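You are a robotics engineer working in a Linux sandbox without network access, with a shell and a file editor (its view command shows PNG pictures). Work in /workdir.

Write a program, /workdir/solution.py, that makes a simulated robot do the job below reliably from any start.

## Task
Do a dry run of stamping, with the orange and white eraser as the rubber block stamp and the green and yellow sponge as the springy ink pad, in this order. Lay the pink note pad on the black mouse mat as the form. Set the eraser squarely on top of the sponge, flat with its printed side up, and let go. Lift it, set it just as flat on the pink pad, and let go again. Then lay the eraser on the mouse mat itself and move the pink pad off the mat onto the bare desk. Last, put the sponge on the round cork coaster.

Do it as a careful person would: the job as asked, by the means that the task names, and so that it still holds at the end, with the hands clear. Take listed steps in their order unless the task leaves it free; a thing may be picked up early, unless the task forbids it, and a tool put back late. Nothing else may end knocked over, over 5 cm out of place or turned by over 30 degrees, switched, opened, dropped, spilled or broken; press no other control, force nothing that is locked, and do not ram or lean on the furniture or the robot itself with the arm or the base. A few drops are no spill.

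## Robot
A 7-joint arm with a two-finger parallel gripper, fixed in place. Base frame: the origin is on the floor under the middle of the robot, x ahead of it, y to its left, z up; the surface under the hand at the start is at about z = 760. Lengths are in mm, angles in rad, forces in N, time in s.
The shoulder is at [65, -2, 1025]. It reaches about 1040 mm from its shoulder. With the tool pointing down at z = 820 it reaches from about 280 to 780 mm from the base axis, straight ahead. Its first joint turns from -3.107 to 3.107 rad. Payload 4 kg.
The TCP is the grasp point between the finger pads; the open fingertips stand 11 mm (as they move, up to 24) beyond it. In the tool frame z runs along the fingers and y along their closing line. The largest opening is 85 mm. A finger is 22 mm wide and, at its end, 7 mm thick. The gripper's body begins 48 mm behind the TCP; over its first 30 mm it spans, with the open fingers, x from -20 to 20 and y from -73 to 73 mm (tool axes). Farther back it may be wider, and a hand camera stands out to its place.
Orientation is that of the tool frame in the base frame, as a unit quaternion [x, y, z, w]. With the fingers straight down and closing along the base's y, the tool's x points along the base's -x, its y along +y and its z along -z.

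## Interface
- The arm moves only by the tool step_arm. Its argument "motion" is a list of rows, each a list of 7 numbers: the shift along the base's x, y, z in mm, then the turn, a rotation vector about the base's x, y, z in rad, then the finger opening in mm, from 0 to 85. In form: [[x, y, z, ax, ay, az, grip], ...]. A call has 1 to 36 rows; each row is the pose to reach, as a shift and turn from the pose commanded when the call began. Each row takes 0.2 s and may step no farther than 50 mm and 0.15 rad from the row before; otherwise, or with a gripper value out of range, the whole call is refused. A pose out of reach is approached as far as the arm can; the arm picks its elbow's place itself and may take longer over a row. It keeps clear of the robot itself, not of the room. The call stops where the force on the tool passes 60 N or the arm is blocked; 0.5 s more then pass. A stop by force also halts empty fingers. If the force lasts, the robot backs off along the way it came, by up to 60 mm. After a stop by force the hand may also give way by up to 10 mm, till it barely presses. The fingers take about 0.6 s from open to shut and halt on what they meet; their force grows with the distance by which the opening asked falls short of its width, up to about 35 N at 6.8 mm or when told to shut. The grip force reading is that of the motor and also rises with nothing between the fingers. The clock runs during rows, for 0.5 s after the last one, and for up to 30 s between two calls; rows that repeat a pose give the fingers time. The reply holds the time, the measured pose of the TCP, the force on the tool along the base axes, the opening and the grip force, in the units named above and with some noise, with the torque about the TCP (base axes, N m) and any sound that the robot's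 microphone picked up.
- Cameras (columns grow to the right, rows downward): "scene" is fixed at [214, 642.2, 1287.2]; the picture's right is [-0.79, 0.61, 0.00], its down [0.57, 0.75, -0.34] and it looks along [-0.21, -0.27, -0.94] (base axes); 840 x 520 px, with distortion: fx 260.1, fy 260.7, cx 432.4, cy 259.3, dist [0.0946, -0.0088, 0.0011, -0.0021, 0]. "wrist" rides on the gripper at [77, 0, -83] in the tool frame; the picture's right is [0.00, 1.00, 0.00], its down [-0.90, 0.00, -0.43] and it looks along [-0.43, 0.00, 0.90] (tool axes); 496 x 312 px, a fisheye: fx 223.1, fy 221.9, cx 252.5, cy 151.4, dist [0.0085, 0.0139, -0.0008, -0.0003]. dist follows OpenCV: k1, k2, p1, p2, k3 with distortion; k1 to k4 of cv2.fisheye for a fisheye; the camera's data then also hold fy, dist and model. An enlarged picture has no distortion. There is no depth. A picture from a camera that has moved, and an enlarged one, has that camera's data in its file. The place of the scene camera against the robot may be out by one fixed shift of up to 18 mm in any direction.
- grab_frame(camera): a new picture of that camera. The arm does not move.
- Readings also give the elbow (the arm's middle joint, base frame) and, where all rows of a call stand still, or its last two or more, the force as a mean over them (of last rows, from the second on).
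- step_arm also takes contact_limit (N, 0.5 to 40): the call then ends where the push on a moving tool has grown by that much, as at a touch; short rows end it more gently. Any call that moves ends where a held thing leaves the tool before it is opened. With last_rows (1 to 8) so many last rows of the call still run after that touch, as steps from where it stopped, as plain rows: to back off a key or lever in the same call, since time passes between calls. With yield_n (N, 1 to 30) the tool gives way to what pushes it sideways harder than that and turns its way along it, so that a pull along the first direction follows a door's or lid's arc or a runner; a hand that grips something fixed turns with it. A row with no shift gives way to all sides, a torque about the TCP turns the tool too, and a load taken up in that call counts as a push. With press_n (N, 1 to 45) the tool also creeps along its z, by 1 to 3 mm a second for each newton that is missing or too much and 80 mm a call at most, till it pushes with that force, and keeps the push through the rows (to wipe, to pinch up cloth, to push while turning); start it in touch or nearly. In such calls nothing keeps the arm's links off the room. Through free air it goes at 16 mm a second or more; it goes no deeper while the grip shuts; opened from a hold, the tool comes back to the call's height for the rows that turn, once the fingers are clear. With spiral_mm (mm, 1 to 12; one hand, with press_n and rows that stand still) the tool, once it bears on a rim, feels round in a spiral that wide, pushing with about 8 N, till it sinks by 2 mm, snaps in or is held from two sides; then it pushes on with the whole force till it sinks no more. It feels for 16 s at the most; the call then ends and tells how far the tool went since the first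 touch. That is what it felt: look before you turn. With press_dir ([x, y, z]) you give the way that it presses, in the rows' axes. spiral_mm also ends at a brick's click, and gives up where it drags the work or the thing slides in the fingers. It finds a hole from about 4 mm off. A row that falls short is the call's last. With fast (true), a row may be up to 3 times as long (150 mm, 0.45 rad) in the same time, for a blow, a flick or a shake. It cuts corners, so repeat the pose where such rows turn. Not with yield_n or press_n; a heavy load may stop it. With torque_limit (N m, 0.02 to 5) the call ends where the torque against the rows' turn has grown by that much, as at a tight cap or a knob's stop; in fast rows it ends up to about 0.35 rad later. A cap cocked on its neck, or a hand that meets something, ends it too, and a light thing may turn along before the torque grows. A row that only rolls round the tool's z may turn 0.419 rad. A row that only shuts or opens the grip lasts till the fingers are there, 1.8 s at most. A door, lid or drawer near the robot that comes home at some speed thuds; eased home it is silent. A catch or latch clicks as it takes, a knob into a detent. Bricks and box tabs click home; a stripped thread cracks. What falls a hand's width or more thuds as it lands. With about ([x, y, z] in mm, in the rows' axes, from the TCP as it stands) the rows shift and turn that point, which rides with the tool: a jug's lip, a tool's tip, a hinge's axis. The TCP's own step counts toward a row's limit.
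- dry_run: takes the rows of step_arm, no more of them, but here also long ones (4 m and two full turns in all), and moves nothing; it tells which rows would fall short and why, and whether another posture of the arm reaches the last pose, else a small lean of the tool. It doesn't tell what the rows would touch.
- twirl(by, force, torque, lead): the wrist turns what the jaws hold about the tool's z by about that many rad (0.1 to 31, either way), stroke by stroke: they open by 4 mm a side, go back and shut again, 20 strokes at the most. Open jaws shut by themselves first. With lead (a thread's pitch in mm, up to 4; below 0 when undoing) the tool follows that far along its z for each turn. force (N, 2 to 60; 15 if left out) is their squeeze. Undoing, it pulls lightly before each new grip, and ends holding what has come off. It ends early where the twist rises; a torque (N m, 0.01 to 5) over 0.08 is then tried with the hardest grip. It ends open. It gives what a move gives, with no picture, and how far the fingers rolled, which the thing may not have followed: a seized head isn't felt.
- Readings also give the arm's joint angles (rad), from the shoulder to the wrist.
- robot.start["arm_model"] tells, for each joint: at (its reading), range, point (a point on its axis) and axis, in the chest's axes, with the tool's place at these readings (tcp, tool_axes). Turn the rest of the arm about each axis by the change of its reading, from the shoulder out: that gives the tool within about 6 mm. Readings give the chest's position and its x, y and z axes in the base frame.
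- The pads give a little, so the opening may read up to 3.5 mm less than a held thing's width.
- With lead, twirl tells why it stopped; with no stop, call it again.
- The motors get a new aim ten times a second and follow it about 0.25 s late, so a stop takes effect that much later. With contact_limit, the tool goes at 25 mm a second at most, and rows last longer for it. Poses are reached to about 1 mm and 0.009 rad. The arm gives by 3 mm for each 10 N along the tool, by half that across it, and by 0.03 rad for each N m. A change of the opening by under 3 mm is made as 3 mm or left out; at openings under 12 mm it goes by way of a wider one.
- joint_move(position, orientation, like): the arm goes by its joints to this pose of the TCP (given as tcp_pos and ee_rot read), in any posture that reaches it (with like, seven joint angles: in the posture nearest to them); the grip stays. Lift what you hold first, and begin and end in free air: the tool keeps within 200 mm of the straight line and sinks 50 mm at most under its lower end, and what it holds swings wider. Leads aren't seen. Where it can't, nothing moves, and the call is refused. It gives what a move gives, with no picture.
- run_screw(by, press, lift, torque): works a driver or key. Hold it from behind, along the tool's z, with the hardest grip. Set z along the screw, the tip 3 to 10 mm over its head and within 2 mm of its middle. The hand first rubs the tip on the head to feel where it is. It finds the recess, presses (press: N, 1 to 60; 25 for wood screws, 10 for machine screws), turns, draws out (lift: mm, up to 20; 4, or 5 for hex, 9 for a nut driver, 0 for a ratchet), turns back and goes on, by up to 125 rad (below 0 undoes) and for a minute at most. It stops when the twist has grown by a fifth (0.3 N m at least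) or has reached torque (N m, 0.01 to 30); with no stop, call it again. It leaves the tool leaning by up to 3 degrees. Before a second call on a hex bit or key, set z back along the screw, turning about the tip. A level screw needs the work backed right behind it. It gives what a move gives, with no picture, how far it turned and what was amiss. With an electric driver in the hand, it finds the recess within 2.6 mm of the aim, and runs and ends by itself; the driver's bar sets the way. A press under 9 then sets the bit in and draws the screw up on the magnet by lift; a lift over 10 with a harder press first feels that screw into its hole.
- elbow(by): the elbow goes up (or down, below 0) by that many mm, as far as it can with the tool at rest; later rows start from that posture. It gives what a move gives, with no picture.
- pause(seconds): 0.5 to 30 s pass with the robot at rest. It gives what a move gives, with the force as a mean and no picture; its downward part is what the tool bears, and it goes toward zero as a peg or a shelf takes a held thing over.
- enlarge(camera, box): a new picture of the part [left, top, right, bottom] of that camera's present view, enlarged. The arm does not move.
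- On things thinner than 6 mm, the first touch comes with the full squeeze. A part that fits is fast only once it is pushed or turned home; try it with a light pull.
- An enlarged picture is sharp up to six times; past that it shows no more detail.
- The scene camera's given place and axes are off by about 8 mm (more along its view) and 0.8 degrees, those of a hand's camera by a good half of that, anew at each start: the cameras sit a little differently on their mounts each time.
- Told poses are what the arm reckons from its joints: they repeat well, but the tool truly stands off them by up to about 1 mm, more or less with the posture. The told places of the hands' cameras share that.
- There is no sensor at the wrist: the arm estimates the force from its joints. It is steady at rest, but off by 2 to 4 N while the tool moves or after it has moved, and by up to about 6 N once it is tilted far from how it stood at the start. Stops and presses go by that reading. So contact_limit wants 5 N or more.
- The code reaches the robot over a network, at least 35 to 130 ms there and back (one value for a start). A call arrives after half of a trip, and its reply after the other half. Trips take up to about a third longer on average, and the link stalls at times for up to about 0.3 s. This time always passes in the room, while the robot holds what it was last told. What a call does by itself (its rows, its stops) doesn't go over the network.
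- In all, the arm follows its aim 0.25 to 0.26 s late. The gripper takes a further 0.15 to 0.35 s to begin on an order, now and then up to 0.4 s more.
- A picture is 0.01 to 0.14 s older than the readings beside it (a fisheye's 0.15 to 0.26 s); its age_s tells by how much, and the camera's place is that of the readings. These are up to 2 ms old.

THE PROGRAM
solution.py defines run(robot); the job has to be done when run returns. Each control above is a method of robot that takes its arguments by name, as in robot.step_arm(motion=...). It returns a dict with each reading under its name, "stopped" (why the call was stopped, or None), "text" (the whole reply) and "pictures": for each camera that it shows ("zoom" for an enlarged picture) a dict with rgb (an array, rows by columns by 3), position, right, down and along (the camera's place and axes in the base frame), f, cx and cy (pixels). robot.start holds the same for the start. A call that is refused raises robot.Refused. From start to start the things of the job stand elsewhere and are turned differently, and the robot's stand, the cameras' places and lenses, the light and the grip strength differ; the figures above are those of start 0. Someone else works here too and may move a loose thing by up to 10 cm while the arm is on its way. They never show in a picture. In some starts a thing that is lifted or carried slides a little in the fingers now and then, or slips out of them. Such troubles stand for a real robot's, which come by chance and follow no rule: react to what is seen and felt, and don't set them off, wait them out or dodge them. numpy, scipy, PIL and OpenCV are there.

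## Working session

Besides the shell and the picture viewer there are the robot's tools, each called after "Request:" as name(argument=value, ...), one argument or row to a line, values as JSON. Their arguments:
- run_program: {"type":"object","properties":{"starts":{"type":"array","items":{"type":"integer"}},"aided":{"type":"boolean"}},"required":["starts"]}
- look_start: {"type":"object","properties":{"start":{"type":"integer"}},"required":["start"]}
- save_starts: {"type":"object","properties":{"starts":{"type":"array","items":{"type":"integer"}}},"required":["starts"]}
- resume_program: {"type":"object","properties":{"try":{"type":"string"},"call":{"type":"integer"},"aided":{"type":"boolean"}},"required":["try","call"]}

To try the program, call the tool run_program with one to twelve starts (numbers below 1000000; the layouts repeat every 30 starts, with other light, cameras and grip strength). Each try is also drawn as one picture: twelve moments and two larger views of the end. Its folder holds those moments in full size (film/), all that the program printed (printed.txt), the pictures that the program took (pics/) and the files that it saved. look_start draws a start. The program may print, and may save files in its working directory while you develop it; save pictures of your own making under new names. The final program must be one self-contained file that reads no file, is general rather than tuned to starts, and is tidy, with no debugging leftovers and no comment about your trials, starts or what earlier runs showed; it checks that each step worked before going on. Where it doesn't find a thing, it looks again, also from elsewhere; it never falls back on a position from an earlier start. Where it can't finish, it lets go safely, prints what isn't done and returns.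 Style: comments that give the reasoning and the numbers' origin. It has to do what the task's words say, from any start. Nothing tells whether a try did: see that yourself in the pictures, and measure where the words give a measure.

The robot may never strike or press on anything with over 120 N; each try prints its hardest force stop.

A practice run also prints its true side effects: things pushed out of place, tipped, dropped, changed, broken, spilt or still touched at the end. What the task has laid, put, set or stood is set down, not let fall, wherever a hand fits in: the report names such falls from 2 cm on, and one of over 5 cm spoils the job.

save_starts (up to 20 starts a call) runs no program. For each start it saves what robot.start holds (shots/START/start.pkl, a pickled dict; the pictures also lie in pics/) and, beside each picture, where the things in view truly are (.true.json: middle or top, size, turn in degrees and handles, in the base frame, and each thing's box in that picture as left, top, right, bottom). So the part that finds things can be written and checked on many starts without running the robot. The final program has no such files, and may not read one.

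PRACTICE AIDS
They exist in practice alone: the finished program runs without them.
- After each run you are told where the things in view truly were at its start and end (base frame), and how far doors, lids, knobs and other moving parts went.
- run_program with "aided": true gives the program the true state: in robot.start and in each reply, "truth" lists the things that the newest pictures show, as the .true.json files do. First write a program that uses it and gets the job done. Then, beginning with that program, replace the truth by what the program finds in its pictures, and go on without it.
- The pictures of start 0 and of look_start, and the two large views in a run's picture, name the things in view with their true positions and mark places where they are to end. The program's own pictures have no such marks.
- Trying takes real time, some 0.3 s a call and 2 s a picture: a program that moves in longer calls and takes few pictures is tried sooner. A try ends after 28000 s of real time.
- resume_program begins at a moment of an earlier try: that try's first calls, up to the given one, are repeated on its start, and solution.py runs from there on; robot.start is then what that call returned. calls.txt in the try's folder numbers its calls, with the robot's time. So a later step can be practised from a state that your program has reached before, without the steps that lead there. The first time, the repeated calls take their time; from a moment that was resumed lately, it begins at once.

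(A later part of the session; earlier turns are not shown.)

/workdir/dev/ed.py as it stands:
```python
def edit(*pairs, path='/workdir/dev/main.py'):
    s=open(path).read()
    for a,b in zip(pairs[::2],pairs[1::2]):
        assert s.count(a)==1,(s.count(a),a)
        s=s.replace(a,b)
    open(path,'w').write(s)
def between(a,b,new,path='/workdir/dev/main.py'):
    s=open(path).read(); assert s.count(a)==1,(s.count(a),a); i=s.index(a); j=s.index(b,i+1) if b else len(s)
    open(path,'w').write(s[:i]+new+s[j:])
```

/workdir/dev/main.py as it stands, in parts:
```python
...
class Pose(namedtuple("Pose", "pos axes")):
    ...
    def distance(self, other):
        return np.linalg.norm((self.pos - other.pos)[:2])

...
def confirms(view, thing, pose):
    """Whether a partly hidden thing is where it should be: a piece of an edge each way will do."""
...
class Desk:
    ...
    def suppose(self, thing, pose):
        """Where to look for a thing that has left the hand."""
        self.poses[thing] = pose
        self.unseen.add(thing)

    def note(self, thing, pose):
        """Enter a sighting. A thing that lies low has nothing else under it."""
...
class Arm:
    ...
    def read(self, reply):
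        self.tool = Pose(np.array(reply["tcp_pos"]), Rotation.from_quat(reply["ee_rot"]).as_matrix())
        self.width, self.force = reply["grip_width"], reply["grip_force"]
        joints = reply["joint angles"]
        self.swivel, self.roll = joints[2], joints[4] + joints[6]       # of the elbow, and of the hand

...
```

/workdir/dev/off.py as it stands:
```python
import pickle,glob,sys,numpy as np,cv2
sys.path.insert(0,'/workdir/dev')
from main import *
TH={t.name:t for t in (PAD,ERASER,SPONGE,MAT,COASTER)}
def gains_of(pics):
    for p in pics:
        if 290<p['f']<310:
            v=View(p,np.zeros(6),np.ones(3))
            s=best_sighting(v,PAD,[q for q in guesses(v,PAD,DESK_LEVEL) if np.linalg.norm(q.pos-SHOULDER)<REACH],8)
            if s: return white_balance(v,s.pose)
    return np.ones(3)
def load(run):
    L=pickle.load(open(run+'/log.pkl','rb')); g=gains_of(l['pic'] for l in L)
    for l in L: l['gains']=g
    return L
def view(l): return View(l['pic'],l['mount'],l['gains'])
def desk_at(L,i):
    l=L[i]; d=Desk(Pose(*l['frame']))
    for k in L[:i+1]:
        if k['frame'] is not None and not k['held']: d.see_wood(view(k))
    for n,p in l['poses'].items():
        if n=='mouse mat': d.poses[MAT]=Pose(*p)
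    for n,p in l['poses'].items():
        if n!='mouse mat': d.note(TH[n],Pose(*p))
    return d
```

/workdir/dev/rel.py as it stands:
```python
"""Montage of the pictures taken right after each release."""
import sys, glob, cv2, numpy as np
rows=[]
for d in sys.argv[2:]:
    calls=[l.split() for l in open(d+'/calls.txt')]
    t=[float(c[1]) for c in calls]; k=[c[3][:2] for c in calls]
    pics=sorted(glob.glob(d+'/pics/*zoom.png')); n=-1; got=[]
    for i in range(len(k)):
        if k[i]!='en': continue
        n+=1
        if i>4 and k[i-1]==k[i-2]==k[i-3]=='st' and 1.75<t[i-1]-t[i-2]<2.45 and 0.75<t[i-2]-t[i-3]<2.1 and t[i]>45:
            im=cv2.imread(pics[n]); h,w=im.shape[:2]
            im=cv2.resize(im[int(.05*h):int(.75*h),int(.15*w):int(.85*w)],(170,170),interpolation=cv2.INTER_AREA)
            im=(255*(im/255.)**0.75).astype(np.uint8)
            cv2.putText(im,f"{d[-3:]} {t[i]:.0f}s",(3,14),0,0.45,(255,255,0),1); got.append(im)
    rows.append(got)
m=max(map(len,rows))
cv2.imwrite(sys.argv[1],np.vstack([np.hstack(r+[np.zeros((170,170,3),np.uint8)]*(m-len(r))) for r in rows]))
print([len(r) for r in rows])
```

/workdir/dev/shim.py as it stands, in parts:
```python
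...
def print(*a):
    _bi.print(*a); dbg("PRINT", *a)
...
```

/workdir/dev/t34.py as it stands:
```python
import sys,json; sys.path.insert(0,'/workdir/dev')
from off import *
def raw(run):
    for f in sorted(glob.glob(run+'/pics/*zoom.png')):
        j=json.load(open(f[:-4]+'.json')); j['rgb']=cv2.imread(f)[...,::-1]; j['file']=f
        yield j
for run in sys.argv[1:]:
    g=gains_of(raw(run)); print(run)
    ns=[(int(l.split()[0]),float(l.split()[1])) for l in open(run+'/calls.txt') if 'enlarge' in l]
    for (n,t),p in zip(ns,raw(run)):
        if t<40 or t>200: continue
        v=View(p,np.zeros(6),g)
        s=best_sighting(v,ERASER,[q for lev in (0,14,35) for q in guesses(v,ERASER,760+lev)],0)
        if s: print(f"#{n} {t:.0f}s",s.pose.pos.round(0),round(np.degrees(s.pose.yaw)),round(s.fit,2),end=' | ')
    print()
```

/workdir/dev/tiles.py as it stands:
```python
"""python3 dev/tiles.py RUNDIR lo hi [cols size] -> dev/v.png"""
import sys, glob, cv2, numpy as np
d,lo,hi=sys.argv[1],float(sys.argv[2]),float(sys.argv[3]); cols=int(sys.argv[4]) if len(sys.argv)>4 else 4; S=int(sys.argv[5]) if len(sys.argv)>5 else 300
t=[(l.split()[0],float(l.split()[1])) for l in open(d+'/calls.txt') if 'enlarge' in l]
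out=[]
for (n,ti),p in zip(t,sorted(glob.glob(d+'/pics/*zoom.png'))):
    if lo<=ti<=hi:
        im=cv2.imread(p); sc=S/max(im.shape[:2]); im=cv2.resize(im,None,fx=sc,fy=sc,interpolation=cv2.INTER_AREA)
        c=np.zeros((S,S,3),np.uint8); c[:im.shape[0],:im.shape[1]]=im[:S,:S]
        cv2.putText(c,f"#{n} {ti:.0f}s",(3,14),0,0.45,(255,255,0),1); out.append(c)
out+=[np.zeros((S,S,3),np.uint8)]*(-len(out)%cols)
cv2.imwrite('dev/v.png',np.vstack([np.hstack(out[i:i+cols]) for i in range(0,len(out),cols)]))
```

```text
truly, parts that move: number pad dot key slides from 0 (shut) to 4 (open) mm: -0 at the start, -0 to -0 on the way, -0 at the end; number pad zero key slides from 0 (shut) to 4 (open) mm: -0 at the start, -0 to -0 on the way, -0 at the end; right key slides from 0 (shut) to 4 (open) mm: -0 at the start, -0 to -0 on the way, -0 at the end; number pad enter key slides from 0 (shut) to 4 (open) mm: -0 at the start, -0 to -0 on the way, -0 at the end; down key slides from 0 (shut) to 4 (open) mm: -0 at the start, -0 to -0 on the way, -0 at the end; number pad two key slides from 0 (shut) to 4 (open) mm: -0 at the start, -0 to -0 on the way, -0 at the end; number pad three key slides from 0 (shut) to 4 (open) mm: -0 at the start, -0 to -0 on the way, -0 at the end; number pad one key slides from 0 (shut) to 4 (open) mm: -0 at the start, -0 to -0 on the way, -0 at the end
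Done.

start 217: the program ran to its end; ended at 254 s after 130 calls; force stops 0; side effects: none; picture: runs/042_start217/film.png
truly, at the start (base frame, mm): sticky notes middle [279.0, 421.0, 765.0], turned -45.0 degrees; mouse mat middle [540.0, 339.0, 761.0], turned -46.0 degrees; eraser middle [41.0, 655.0, 766.0], turned -130.0 degrees; sponge middle [629.0, 346.0, 779.0]; plywood desk top [530.0, 530.0, 760.0], turned -45.0 degrees; coaster middle [60.0, 839.0, 763.0], turned 64.0 degrees; right key middle [305.0, 486.0, 785.0], slid to -0.0 (shut 0.0, open 4.0); down key middle [291.0, 499.0, 785.0], slid to -0.0 (shut 0.0, open 4.0); left key middle [278.0, 513.0, 785.0], slid to -0.0 (shut 0.0, open 4.0); number pad zero key middle [329.0, 463.0, 785.0], slid to -0.0 (shut 0.0, open 4.0); second ctrl key middle [259.0, 531.0, 785.0], slid to -0.0 (shut 0.0, open 4.0); up key middle [305.0, 513.0, 786.0], slid to -0.0 (shut 0.0, open 4.0); number pad dot key middle [349.0, 443.0, 785.0], slid to -0.0 (shut 0.0, open 4.0); number pad one key middle [335.0, 483.0, 786.0], slid to -0.0 (shut 0.0, open 4.0); menu key middle [242.0, 548.0, 785.0], slid to -0.0 (shut 0.0, open 4.0); number pad two key middle [349.0, 470.0, 786.0], slid to -0.0 (shut 0.0, open 4.0)
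truly, at the end (base frame, mm): sticky notes middle [283.0, 418.0, 765.0], turned -45.0 degrees; mouse mat middle [540.0, 339.0, 761.0], turned -46.0 degrees; eraser middle [563.0, 305.0, 769.0], turned 135.0 degrees; sponge middle [66.0, 840.0, 782.0]; plywood desk top [530.0, 530.0, 760.0], turned -45.0 degrees; coaster middle [60.0, 839.0, 763.0], turned 63.0 degrees; right mouse button middle [494.0, 380.0, 789.0], slid to -0.0 (shut 0.0, open 1.0); computer mouse middle [462.0, 364.0, 783.0], turned -45.0 degrees; scroll wheel middle [483.0, 390.0, 786.0], turned to -0.0 degrees (shut 0.0, open 360.0); left mouse button middle [471.0, 400.0, 789.0], slid to -0.0 (shut 0.0, open 1.0); back thumb button middle [436.0, 382.0, 784.0], slid to -0.0 (shut 0.0, open 1.0); forward thumb button middle [446.0, 394.0, 784.0], slid to -0.0 (shut 0.0, open 1.0); number pad enter key middle [369.0, 436.0, 786.0], slid to -0.0 (shut 0.0, open 4.0); number pad plus key middle [396.0, 463.0, 788.0], slid to -0.0 (shut 0.0, open 4.0); number pad minus key middle [416.0, 484.0, 790.0], slid to -0.0 (shut 0.0, open 4.0); lock key middle [433.0, 501.0, 791.0], slid to -0.0 (shut 0.0, open 4.0)
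truly, parts that move: right key slides from 0 (shut) to 4 (open) mm: -0 at the start, -0 to -0 on the way, -0 at the end; down key slides from 0 (shut) to 4 (open) mm: -0 at the start, -0 to -0 on the way, -0 at the end; left key slides from 0 (shut) to 4 (open) mm: -0 at the start, -0 to -0 on the way, -0 at the end; number pad zero key slides from 0 (shut) to 4 (open) mm: -0 at the start, -0 to -0 on the way, -0 at the end; second ctrl key slides from 0 (shut) to 4 (open) mm: -0 at the start, -0 to -0 on the way, -0 at the end; up key slides from 0 (shut) to 4 (open) mm: -0 at the start, -0 to -0 on the way, -0 at the end; number pad dot key slides from 0 (shut) to 4 (open) mm: -0 at the start, -0 to -0 on the way, -0 at the end; number pad one key slides from 0 (shut) to 4 (open) mm: -0 at the start, -0 to -0 on the way, -0 at the end
Done.

start 218: the program ran to its end; ended at 266 s after 138 calls; force stops 0; side effects: none; picture: runs/042_start218/film.png
truly, at the start (base frame, mm): sticky notes middle [350.0, 350.0, 765.0], turned -45.0 degrees; mouse mat middle [611.0, 268.0, 761.0], turned -46.0 degrees; eraser middle [178.0, 513.0, 766.0], turned 48.0 degrees; sponge middle [700.0, 276.0, 779.0]; plywood desk top [601.0, 460.0, 760.0], turned -45.0 degrees; coaster middle [127.0, 762.0, 763.0], turned -53.0 degrees; second ctrl key middle [330.0, 461.0, 785.0], slid to -0.0 (shut 0.0, open 4.0); left key middle [348.0, 442.0, 785.0], slid to -0.0 (shut 0.0, open 4.0); menu key middle [313.0, 477.0, 785.0], slid to -0.0 (shut 0.0, open 4.0); down key middle [362.0, 429.0, 785.0], slid to -0.0 (shut 0.0, open 4.0); second shift key middle [333.0, 484.0, 786.0], slid to -0.0 (shut 0.0, open 4.0); fn key middle [296.0, 494.0, 785.0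], slid to -0.0 (shut 0.0, open 4.0); right key middle [376.0, 416.0, 785.0], slid to -0.0 (shut 0.0, open 4.0); up key middle [375.0, 442.0, 786.0], slid to -0.0 (shut 0.0, open 4.0); slash key middle [307.0, 509.0, 786.0], slid to -0.0 (shut 0.0, open 4.0); enter key middle [350.0, 494.0, 787.0], slid to -0.0 (shut 0.0, open 4.0)
truly, at the end (base frame, mm): sticky notes middle [354.0, 348.0, 765.0], turned -44.0 degrees; mouse mat middle [611.0, 268.0, 761.0], turned -46.0 degrees; eraser middle [635.0, 239.0, 769.0], turned -45.0 degrees; sponge middle [132.0, 762.0, 782.0]; plywood desk top [601.0, 460.0, 760.0], turned -45.0 degrees; coaster middle [127.0, 762.0, 763.0], turned -53.0 degrees; right mouse button middle [565.0, 309.0, 789.0], slid to -0.0 (shut 0.0, open 1.0); scroll wheel middle [553.0, 319.0, 786.0], turned to -0.0 degrees (shut 0.0, open 360.0); computer mouse middle [533.0, 294.0, 783.0], turned -45.0 degrees; left mouse button middle [542.0, 329.0, 789.0], slid to -0.0 (shut 0.0, open 1.0); back thumb button middle [506.0, 311.0, 784.0], slid to -0.0 (shut 0.0, open 1.0); forward thumb button middle [517.0, 323.0, 784.0], slid to -0.0 (shut 0.0, open 1.0); number pad plus key middle [467.0, 393.0, 788.0], slid to -0.0 (shut 0.0, open 4.0); number pad enter key middle [440.0, 366.0, 786.0], slid to -0.0 (shut 0.0, open 4.0); number pad minus key middle [487.0, 413.0, 790.0], slid to -0.0 (shut 0.0, open 4.0); lock key middle [504.0, 430.0, 791.0], slid to -0.0 (shut 0.0, open 4.0)
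truly, parts that move: second ctrl key slides from 0 (shut) to 4 (open) mm: -0 at the start, -0 to -0 on the way, -0 at the end; left key slides from 0 (shut) to 4 (open) mm: -0 at the start, -0 to -0 on the way, -0 at the end; menu key slides from 0 (shut) to 4 (open) mm: -0 at the start, -0 to -0 on the way, -0 at the end; down key slides from 0 (shut) to 4 (open) mm: -0 at the start, -0 to -0 on the way, -0 at the end; second shift key slides from 0 (shut) to 4 (open) mm: -0 at the start, -0 to -0 on the way, -0 at the end; fn key slides from 0 (shut) to 4 (open) mm: -0 at the start, -0 to -0 on the way, -0 at the end; right key slides from 0 (shut) to 4 (open) mm: -0 at the start, -0 to -0 on the way, -0 at the end; up key slides from 0 (shut) to 4 (open) mm: -0 at the start, -0 to -0 on the way, -0 at the end
Mishap: the eraser is no longer where it was
Done.

start 219: the program ran to its end; ended at 276 s after 141 calls; force stops 0; side effects: none; picture: runs/042_start219/film.png
truly, at the start (base frame, mm): sticky notes middle [291.0, 320.0, 765.0], turned -50.0 degrees; mouse mat middle [575.0, 233.0, 761.0], turned -46.0 degrees; eraser middle [207.0, 404.0, 766.0], turned 140.0 degrees; sponge middle [665.0, 241.0, 779.0]; plywood desk top [566.0, 424.0, 760.0], turned -45.0 degrees; coaster middle [60.0, 675.0, 763.0], turned -45.0 degrees; computer mouse middle [498.0, 259.0, 783.0], turned -45.0 degrees; right mouse button middle [529.0, 274.0, 789.0], slid to -0.0 (shut 0.0, open 1.0); left mouse button middle [507.0, 294.0, 789.0], slid to -0.0 (shut 0.0, open 1.0); computer glass door middle [799.0, 190.0, 996.0], turned to 0.0 degrees (shut 0.0, open 48.0); number pad enter key middle [405.0, 330.0, 786.0], slid to -0.0 (shut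 0.0, open 4.0); number pad dot key middle [384.0, 337.0, 785.0], slid to -0.0 (shut 0.0, open 4.0); number pad plus key middle [431.0, 358.0, 788.0], slid to -0.0 (shut 0.0, open 4.0); number pad three key middle [398.0, 350.0, 786.0], slid to -0.0 (shut 0.0, open 4.0); number pad six key middle [411.0, 364.0, 787.0], slid to -0.0 (shut 0.0, open 4.0); intake fan middle [831.0, -31.0, 865.0], turned to -0.0 degrees (shut 0.0, open 360.0)
truly, at the end (base frame, mm): sticky notes middle [319.0, 313.0, 765.0], turned -45.0 degrees; mouse mat middle [576.0, 233.0, 761.0], turned -46.0 degrees; eraser middle [602.0, 198.0, 769.0], turned -45.0 degrees; sponge middle [59.0, 679.0, 782.0]; plywood desk top [566.0, 424.0, 760.0], turned -45.0 degrees; coaster middle [60.0, 675.0, 763.0], turned -45.0 degrees; right mouse button middle [529.0, 274.0, 789.0], slid to -0.0 (shut 0.0, open 1.0); scroll wheel middle [518.0, 284.0, 786.0], turned to -0.0 degrees (shut 0.0, open 360.0); computer mouse middle [498.0, 258.0, 783.0], turned -45.0 degrees; left mouse button middle [507.0, 294.0, 789.0], slid to -0.0 (shut 0.0, open 1.0); forward thumb button middle [481.0, 288.0, 784.0], slid to -0.0 (shut 0.0, open 1.0); number pad enter key middle [405.0, 330.0, 786.0], slid to -0.0 (shut 0.0, open 4.0); number pad plus key middle [431.0, 358.0, 788.0], slid to -0.0 (shut 0.0, open 4.0); number pad minus key middle [451.0, 378.0, 790.0], slid to -0.0 (shut 0.0, open 4.0); lock key middle [468.0, 395.0, 791.0], slid to -0.0 (shut 0.0, open 4.0); monitor power button middle [671.0, 412.0, 945.0], slid to -0.0 (shut 0.0, open 2.0)
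truly, parts that move: right mouse button slides from 0 (shut) to 1 (open) mm: -0 at the start, -0 to -0 on the way, -0 at the end; left mouse button slides from 0 (shut) to 1 (open) mm: -0 at the start, -0 to -0 on the way, -0 at the end; computer glass door turns from 0 (shut) to 48 (open) degrees: 0 at the start, 0 to 0 on the way, 0 at the end; number pad enter key slides from 0 (shut) to 4 (open) mm: -0 at the start, -0 to -0 on the way, -0 at the end; number pad dot key slides from 0 (shut) to 4 (open) mm: -0 at the start, -0 to -0 on the way, -0 at the end; number pad plus key slides from 0 (shut) to 4 (open) mm: -0 at the start, -0 to -0 on the way, -0 at the end; number pad three key slides from 0 (shut) to 4 (open) mm: -0 at the start, -0 to -0 on the way, -0 at the end; number pad six key slides from 0 (shut) to 4 (open) mm: -0 at the start, -0 to -0 on the way, -0 at the end
Mishap: the fingers met something beside the eraser
Done.

start 220: the program ran to its end; ended at 293 s after 148 calls; force stops 0; side effects: none; picture: runs/042_start220/film.png
truly, at the start (base frame, mm): sticky notes middle [385.0, 386.0, 765.0], turned -45.0 degrees; mouse mat middle [646.0, 304.0, 761.0], turned -46.0 degrees; eraser middle [222.0, 529.0, 766.0], turned -57.0 degrees; sponge middle [735.0, 311.0, 779.0]; plywood desk top [636.0, 495.0, 760.0], turned -45.0 degrees; coaster middle [210.0, 834.0, 763.0], turned 49.0 degrees; number pad dot key middle [455.0, 408.0, 785.0], slid to -0.0 (shut 0.0, open 4.0); number pad enter key middle [475.0, 401.0, 786.0], slid to -0.0 (shut 0.0, open 4.0); number pad zero key middle [435.0, 428.0, 785.0], slid to -0.0 (shut 0.0, open 4.0); number pad three key middle [468.0, 421.0, 786.0], slid to -0.0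 (shut 0.0, open 4.0); number pad two key middle [455.0, 435.0, 786.0], slid to -0.0 (shut 0.0, open 4.0); right key middle [411.0, 451.0, 785.0], slid to -0.0 (shut 0.0, open 4.0); number pad one key middle [441.0, 448.0, 786.0], slid to -0.0 (shut 0.0, open 4.0); number pad six key middle [482.0, 435.0, 787.0], slid to -0.0 (shut 0.0, open 4.0); down key middle [397.0, 464.0, 785.0], slid to -0.0 (shut 0.0, open 4.0); number pad five key middle [468.0, 448.0, 787.0], slid to -0.0 (shut 0.0, open 4.0)
truly, at the end (base frame, mm): sticky notes middle [390.0, 384.0, 765.0], turned -45.0 degrees; mouse mat middle [646.0, 304.0, 761.0], turned -46.0 degrees; eraser middle [669.0, 275.0, 769.0], turned -45.0 degrees; sponge middle [213.0, 839.0, 782.0]; plywood desk top [636.0, 495.0, 760.0], turned -45.0 degrees; coaster middle [210.0, 834.0, 763.0], turned 49.0 degrees; right mouse button middle [600.0, 345.0, 789.0], slid to -0.0 (shut 0.0, open 1.0); scroll wheel middle [589.0, 355.0, 786.0], turned to -0.0 degrees (shut 0.0, open 360.0); computer mouse middle [568.0, 329.0, 783.0], turned -45.0 degrees; left mouse button middle [577.0, 364.0, 789.0], slid to -0.0 (shut 0.0, open 1.0); forward thumb button middle [552.0, 359.0, 784.0], slid to -0.0 (shut 0.0, open 1.0); number pad plus key middle [502.0, 428.0, 788.0], slid to -0.0 (shut 0.0, open 4.0); number pad enter key middle [475.0, 401.0, 786.0], slid to -0.0 (shut 0.0, open 4.0); number pad minus key middle [522.0, 449.0, 790.0], slid to -0.0 (shut 0.0, open 4.0); lock key middle [539.0, 466.0, 791.0], slid to -0.0 (shut 0.0, open 4.0); monitor power button middle [741.0, 482.0, 945.0], slid to -0.0 (shut 0.0, open 2.0)
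truly, parts that move: number pad dot key slides from 0 (shut) to 4 (open) mm: -0 at the start, -0 to -0 on the way, -0 at the end; number pad enter key slides from 0 (shut) to 4 (open) mm: -0 at the start, -0 to -0 on the way, -0 at the end; number pad zero key slides from 0 (shut) to 4 (open) mm: -0 at the start, -0 to -0 on the way, -0 at the end; number pad three key slides from 0 (shut) to 4 (open) mm: -0 at the start, -0 to -0 on the way, -0 at the end; number pad two key slides from 0 (shut) to 4 (open) mm: -0 at the start, -0 to -0 on the way, -0 at the end; right key slides from 0 (shut) to 4 (open) mm: -0 at the start, -0 to -0 on the way, -0 at the end; number pad one key slides from 0 (shut) to 4 (open) mm: -0 at the start, -0 to -0 on the way, -0 at the end; number pad six key slides from 0 (shut) to 4 (open) mm: -0 at the start, -0 to -0 on the way, -0 at the end
Mishap: the note pad did not lie still while the camera was calibrated
Done.

start 221: the program ran to its end; ended at 291 s after 153 calls; force stops 0; side effects: none; picture: runs/042_start221/film.png
truly, at the start (base frame, mm): sticky notes middle [287.0, 393.0, 765.0], turned -42.0 degrees; mouse mat middle [575.0, 304.0, 761.0], turned -46.0 degrees; eraser middle [184.0, 511.0, 766.0], turned -54.0 degrees; sponge middle [665.0, 311.0, 779.0]; plywood desk top [565.0, 495.0, 760.0], turned -45.0 degrees; coaster middle [97.0, 808.0, 763.0], turned 158.0 degrees; alt key middle [141.0, 646.0, 785.0], slid to -0.0 (shut 0.0, open 4.0); sys key middle [124.0, 663.0, 785.0], slid to -0.0 (shut 0.0, open 4.0); space key middle [192.0, 596.0, 785.0], slid to -0.0 (shut 0.0, open 4.0); ctrl key middle [107.0, 679.0, 785.0], slid to -0.0 (shut 0.0, open 4.0); x key middle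 [163.0, 651.0, 786.0], slid to -0.0 (shut 0.0, open 4.0); z key middle [149.0, 665.0, 786.0], slid to -0.0 (shut 0.0, open 4.0); c key middle [177.0, 638.0, 786.0], slid to -0.0 (shut 0.0, open 4.0); v key middle [190.0, 625.0, 786.0], slid to -0.0 (shut 0.0, open 4.0); shift key middle [127.0, 686.0, 786.0], slid to -0.0 (shut 0.0, open 4.0); b key middle [204.0, 611.0, 786.0], slid to -0.0 (shut 0.0, open 4.0)
truly, at the end (base frame, mm): sticky notes middle [321.0, 388.0, 765.0], turned -45.0 degrees; mouse mat middle [576.0, 304.0, 761.0], turned -46.0 degrees; eraser middle [602.0, 272.0, 769.0], turned -45.0 degrees; sponge middle [103.0, 810.0, 782.0]; plywood desk top [565.0, 495.0, 760.0], turned -45.0 degrees; coaster middle [97.0, 808.0, 763.0], turned 158.0 degrees; right mouse button middle [530.0, 345.0, 789.0], slid to -0.0 (shut 0.0, open 1.0); scroll wheel middle [518.0, 355.0, 786.0], turned to -0.0 degrees (shut 0.0, open 360.0); computer mouse middle [498.0, 329.0, 783.0], turned -45.0 degrees; left mouse button middle [507.0, 364.0, 789.0], slid to -0.0 (shut 0.0, open 1.0); forward thumb button middle [482.0, 359.0, 784.0], slid to -0.0 (shut 0.0, open 1.0); number pad plus key middle [431.0, 428.0, 788.0], slid to -0.0 (shut 0.0, open 4.0); number pad enter key middle [405.0, 401.0, 786.0], slid to -0.0 (shut 0.0, open 4.0); number pad minus key middle [451.0, 449.0, 790.0], slid to -0.0 (shut 0.0, open 4.0); computer glass door middle [799.0, 260.0, 996.0], turned to 0.0 degrees (shut 0.0, open 48.0); lock key middle [468.0, 466.0, 791.0], slid to -0.0 (shut 0.0, open 4.0)
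truly, parts that move: alt key slides from 0 (shut) to 4 (open) mm: -0 at the start, -0 to -0 on the way, -0 at the end; sys key slides from 0 (shut) to 4 (open) mm: -0 at the start, -0 to -0 on the way, -0 at the end; space key slides from 0 (shut) to 4 (open) mm: -0 at the start, -0 to -0 on the way, -0 at the end; ctrl key slides from 0 (shut) to 4 (open) mm: -0 at the start, -0 to -0 on the way, -0 at the end; x key slides from 0 (shut) to 4 (open) mm: -0 at the start, -0 to -0 on the way, -0 at the end; z key slides from 0 (shut) to 4 (open) mm: -0 at the start, -0 to -0 on the way, -0 at the end; c key slides from 0 (shut) to 4 (open) mm: -0 at the start, -0 to -0 on the way, -0 at the end; v key slides from 0 (shut) to 4 (open) mm: -0 at the start, -0 to -0 on the way, -0 at the end
Mishap: stopped in row 7: the held thing left the tool; the commanded pose is now the measured one
Mishap: the eraser is no longer where it was
Done.
```

```bash
cd /workdir; python3 dev/t34.py runs/042_start205 runs/042_start219 runs/042_start218 runs/042_start221 | sed 's/\.//g' | cut -c1-330; python3 dev/tiles.py runs/042_start219 84 120 6 220
```

```text
runs/042_start205
#26 44s [258 481 760] 10 10 | #30 53s [257 483 760] 10 097 | #33 60s [255 480 760] 25 062 | #46 87s [263 478 760] 10 10 | #52 99s [259 479 760] 10 10 | #55 106s [262 478 760] 11 098 | #60 114s [263 479 774] 11 097 | #62 120s [591 245 774] -32 083 | #69 132s [695 343 795] -45 095 | #72 137s [684 329 760] -46 08 | #81 151s [568 24
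runs/042_start219
#21 45s [204 400 760] 139 10 | #23 47s [205 401 760] 139 098 | #24 47s [205 400 760] 140 097 | #26 52s [200 402 760] 139 098 | #30 59s [220 386 760] -131 058 | #47 95s [202 402 760] 139 058 | #54 108s [204 400 760] 140 10 | #57 116s [209 400 760] 140 10 | #62 124s [208 400 774] 139 091 | #64 130s [568 146 774] 137 061 | #71 141s
runs/042_start218
#24 43s [182 519 760] 47 10 | #45 87s [240 471 774] 50 052 | #50 98s [244 452 760] 49 094 | #53 104s [253 457 774] 48 045 | #58 112s [244 448 760] 45 091 | #60 118s [598 186 774] -23 083 | #62 122s [702 274 795] -46 097 | #67 130s [703 272 795] -45 10 | #70 134s [696 275 760] -45 061 | #75 142s [701 273 795] -45 091 | #77 144s [
runs/042_start221
#21 40s [181 514 760] -55 10 | #22 40s [187 508 774] -55 10 | #24 44s [186 507 760] -55 10 | #45 87s [182 516 774] -55 05 | #50 95s [181 525 760] 125 062 | #57 108s [241 484 760] -53 10 | #60 114s [286 421 760] -53 059 | #65 124s [281 422 760] -54 10 | #68 133s [275 423 760] -54 10 | #75 146s [561 218 795] -49 058 | #83 159s [66
```

View /workdir/dev/v.png

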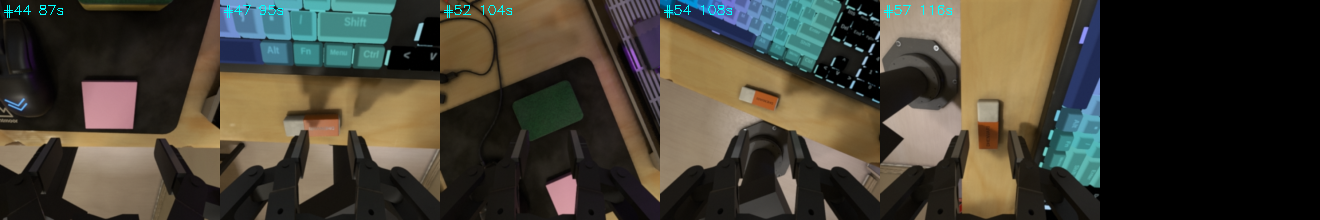

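```bash
cd /workdir
python3 - <<'E'
import sys; sys.path.insert(0,'dev')
from ed import edit, between
edit('''        self.unseen = set()     # things that have left the hand and not been sighted since
''','''        self.doubtful = set()       # things that seem to have moved and have not been seen whole since
''',
'''        """Where to look for a thing that has left the hand."""
        self.poses[thing] = pose
        self.unseen.add(thing)
''','''        """Enter a pose that is only reckoned, or fitted to a partial view."""
        self.poses[thing] = pose
        self.doubtful.add(thing)
''',
'''        """Enter a sighting. A thing that lies low has nothing else under it."""
        self.poses[thing] = pose
        self.unseen.discard(thing)
''','''        """Enter a sure sighting. A thing that lies low has nothing else under it."""
        self.poses[thing] = pose
        self.doubtful.discard(thing)
''',
'''(attempt or item not in desk.poses):''','''(attempt or item not in desk.poses or item in desk.doubtful):''')
between('''            # A partial view is less exact''','''        return seen

    def find_mat''','''            # A lone corner fits several poses, so where it can, a partial view only confirms a sure sighting.
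            # Farther from the old pose than anybody would move the thing, it is taken for a chance likeness.
            if sighting and sighting.fit > 0.7:
                self.note(thing, sighting.pose)
            elif not old or thing in self.doubtful or not confirms(view, thing, old):
                if not old or not sighting or sighting.pose.distance(old) > 150:
                    continue
                self.suppose(thing, sighting.pose)
            seen.append(thing)
''')
E
grep -n "unseen" dev/main.py; awk 'length>120' dev/main.py; diff dev/final_042.py dev/main.py | grep '^>' 
python3 dev/rel.py dev/m0.png runs/041_start20[0-5]; python3 dev/rel.py dev/m1.png runs/041_start20[6-9] runs/041_start21*; python3 dev/rel.py dev/m2.png runs/042_start20* runs/042_start21[2-5]; python3 dev/rel.py dev/m3.png runs/042_start21[6-9] runs/042_start22*
python3 - <<'E'
import cv2,numpy as np
for o,(a,b) in (('v',(0,1)),('v2',(2,3))):
    cv2.imwrite(f'dev/{o}.png',cv2.resize(np.hstack([cv2.imread(f'dev/m{i}.png') for i in (a,b)]),None,fx=.62,fy=.62,interpolation=cv2.INTER_AREA))
E
```

```text
>         self.doubtful = set()       # things that seem to have moved and have not been seen whole since
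>         """Enter a pose that is only reckoned, or fitted to a partial view."""
>         self.doubtful.add(thing)
>         """Enter a sure sighting. A thing that lies low has nothing else under it."""
>         self.doubtful.discard(thing)
>             # A lone corner fits several poses, so where it can, a partial view only confirms a sure sighting.
>             # Farther from the old pose than anybody would move the thing, it is taken for a chance likeness.
>             if sighting and sighting.fit > 0.7:
>             elif not old or thing in self.doubtful or not confirms(view, thing, old):
>                 if not old or not sighting or sighting.pose.distance(old) > 150:
>                     continue
>                 self.suppose(thing, sighting.pose)
>             seen.append(thing)
>             if item in (PAD, ERASER, SPONGE) and (attempt or item not in desk.poses or item in desk.doubtful):
[6, 6, 7, 6, 6, 8]
[6, 5, 6, 7, 6, 7]
[6, 7, 7, 6, 6, 6]
[6, 6, 6, 5, 6, 6]
```

View /workdir/dev/v.png

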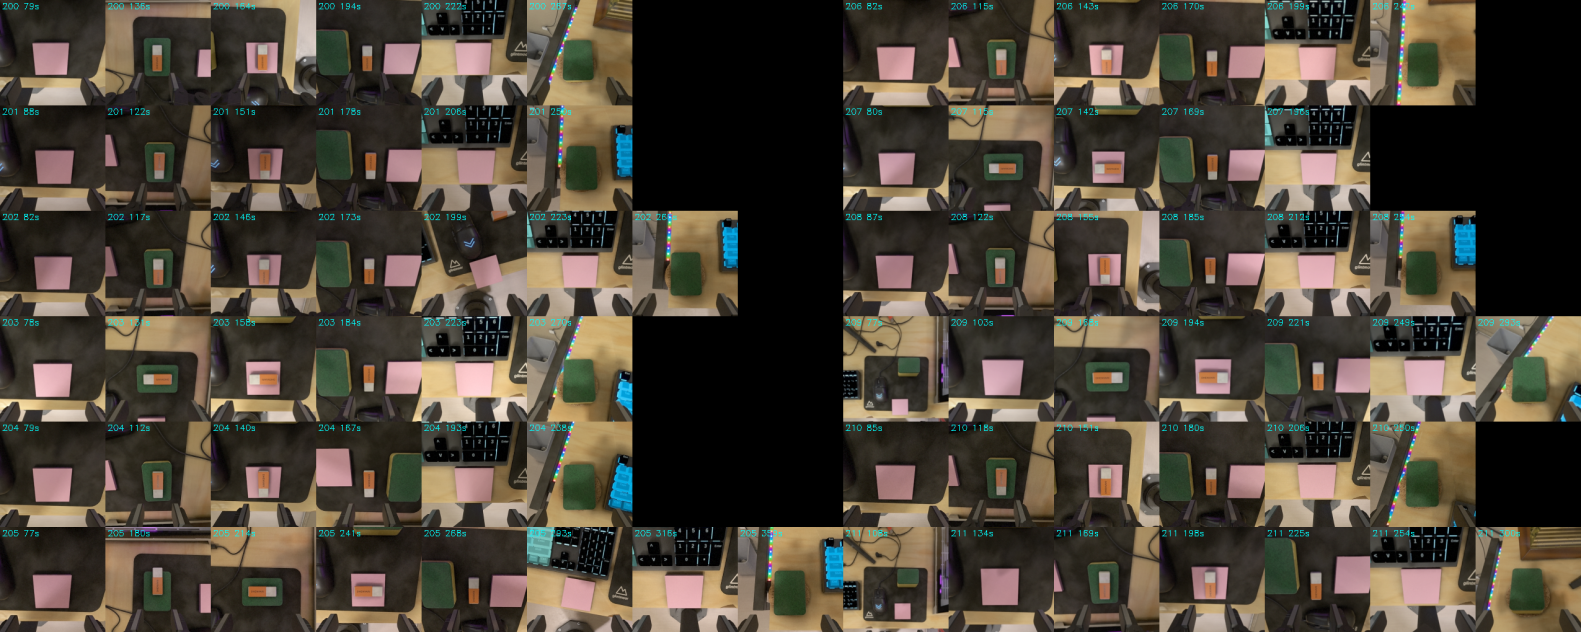

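View /workdir/dev/v2.png

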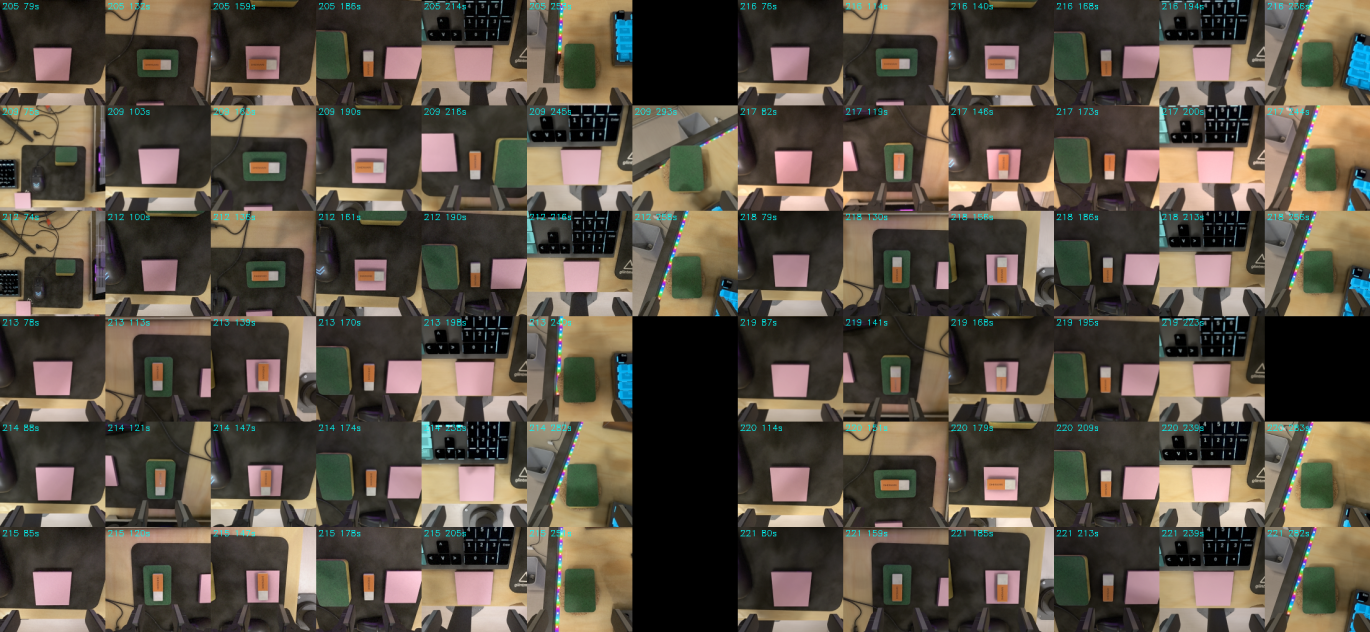

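```bash
cd /workdir && diff <(python3 - <<'E'
print(open('dev/final_042.py').read())
E
) dev/main.py | head -150; wc -l dev/main.py solution.py
```

```text
375c375
<         self.unseen = set()     # things that have left the hand and not been sighted since
---
>         self.doubtful = set()       # things that seem to have moved and have not been seen whole since
417c417
<         """Where to look for a thing that has left the hand."""
---
>         """Enter a pose that is only reckoned, or fitted to a partial view."""
419c419
<         self.unseen.add(thing)
---
>         self.doubtful.add(thing)
422c422
<         """Enter a sighting. A thing that lies low has nothing else under it."""
---
>         """Enter a sure sighting. A thing that lies low has nothing else under it."""
424c424
<         self.unseen.discard(thing)
---
>         self.doubtful.discard(thing)
453,458c453,455
<             # A partial view is less exact, so it only confirms the last sighting where it can. Farther from
<             # that than anybody would move the thing, it is taken for a chance likeness.
<             whole = sighting and sighting.fit > 0.7
<             if old and not whole and thing not in self.unseen and confirms(view, thing, old):
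<                 seen.append(thing)
<             elif whole or (sighting and old and sighting.pose.distance(old) < 150):
---
>             # A lone corner fits several poses, so where it can, a partial view only confirms a sure sighting.
>             # Farther from the old pose than anybody would move the thing, it is taken for a chance likeness.
>             if sighting and sighting.fit > 0.7:
460c457,461
<                 seen.append(thing)
---
>             elif not old or thing in self.doubtful or not confirms(view, thing, old):
>                 if not old or not sighting or sighting.pose.distance(old) > 150:
>                     continue
>                 self.suppose(thing, sighting.pose)
>             seen.append(thing)
1131c1132
<             if item in (PAD, ERASER, SPONGE) and (attempt or item not in desk.poses):
---
>             if item in (PAD, ERASER, SPONGE) and (attempt or item not in desk.poses or item in desk.doubtful):
1172d1172
< 
  1172 dev/main.py
  1171 solution.py
  2343 total
```

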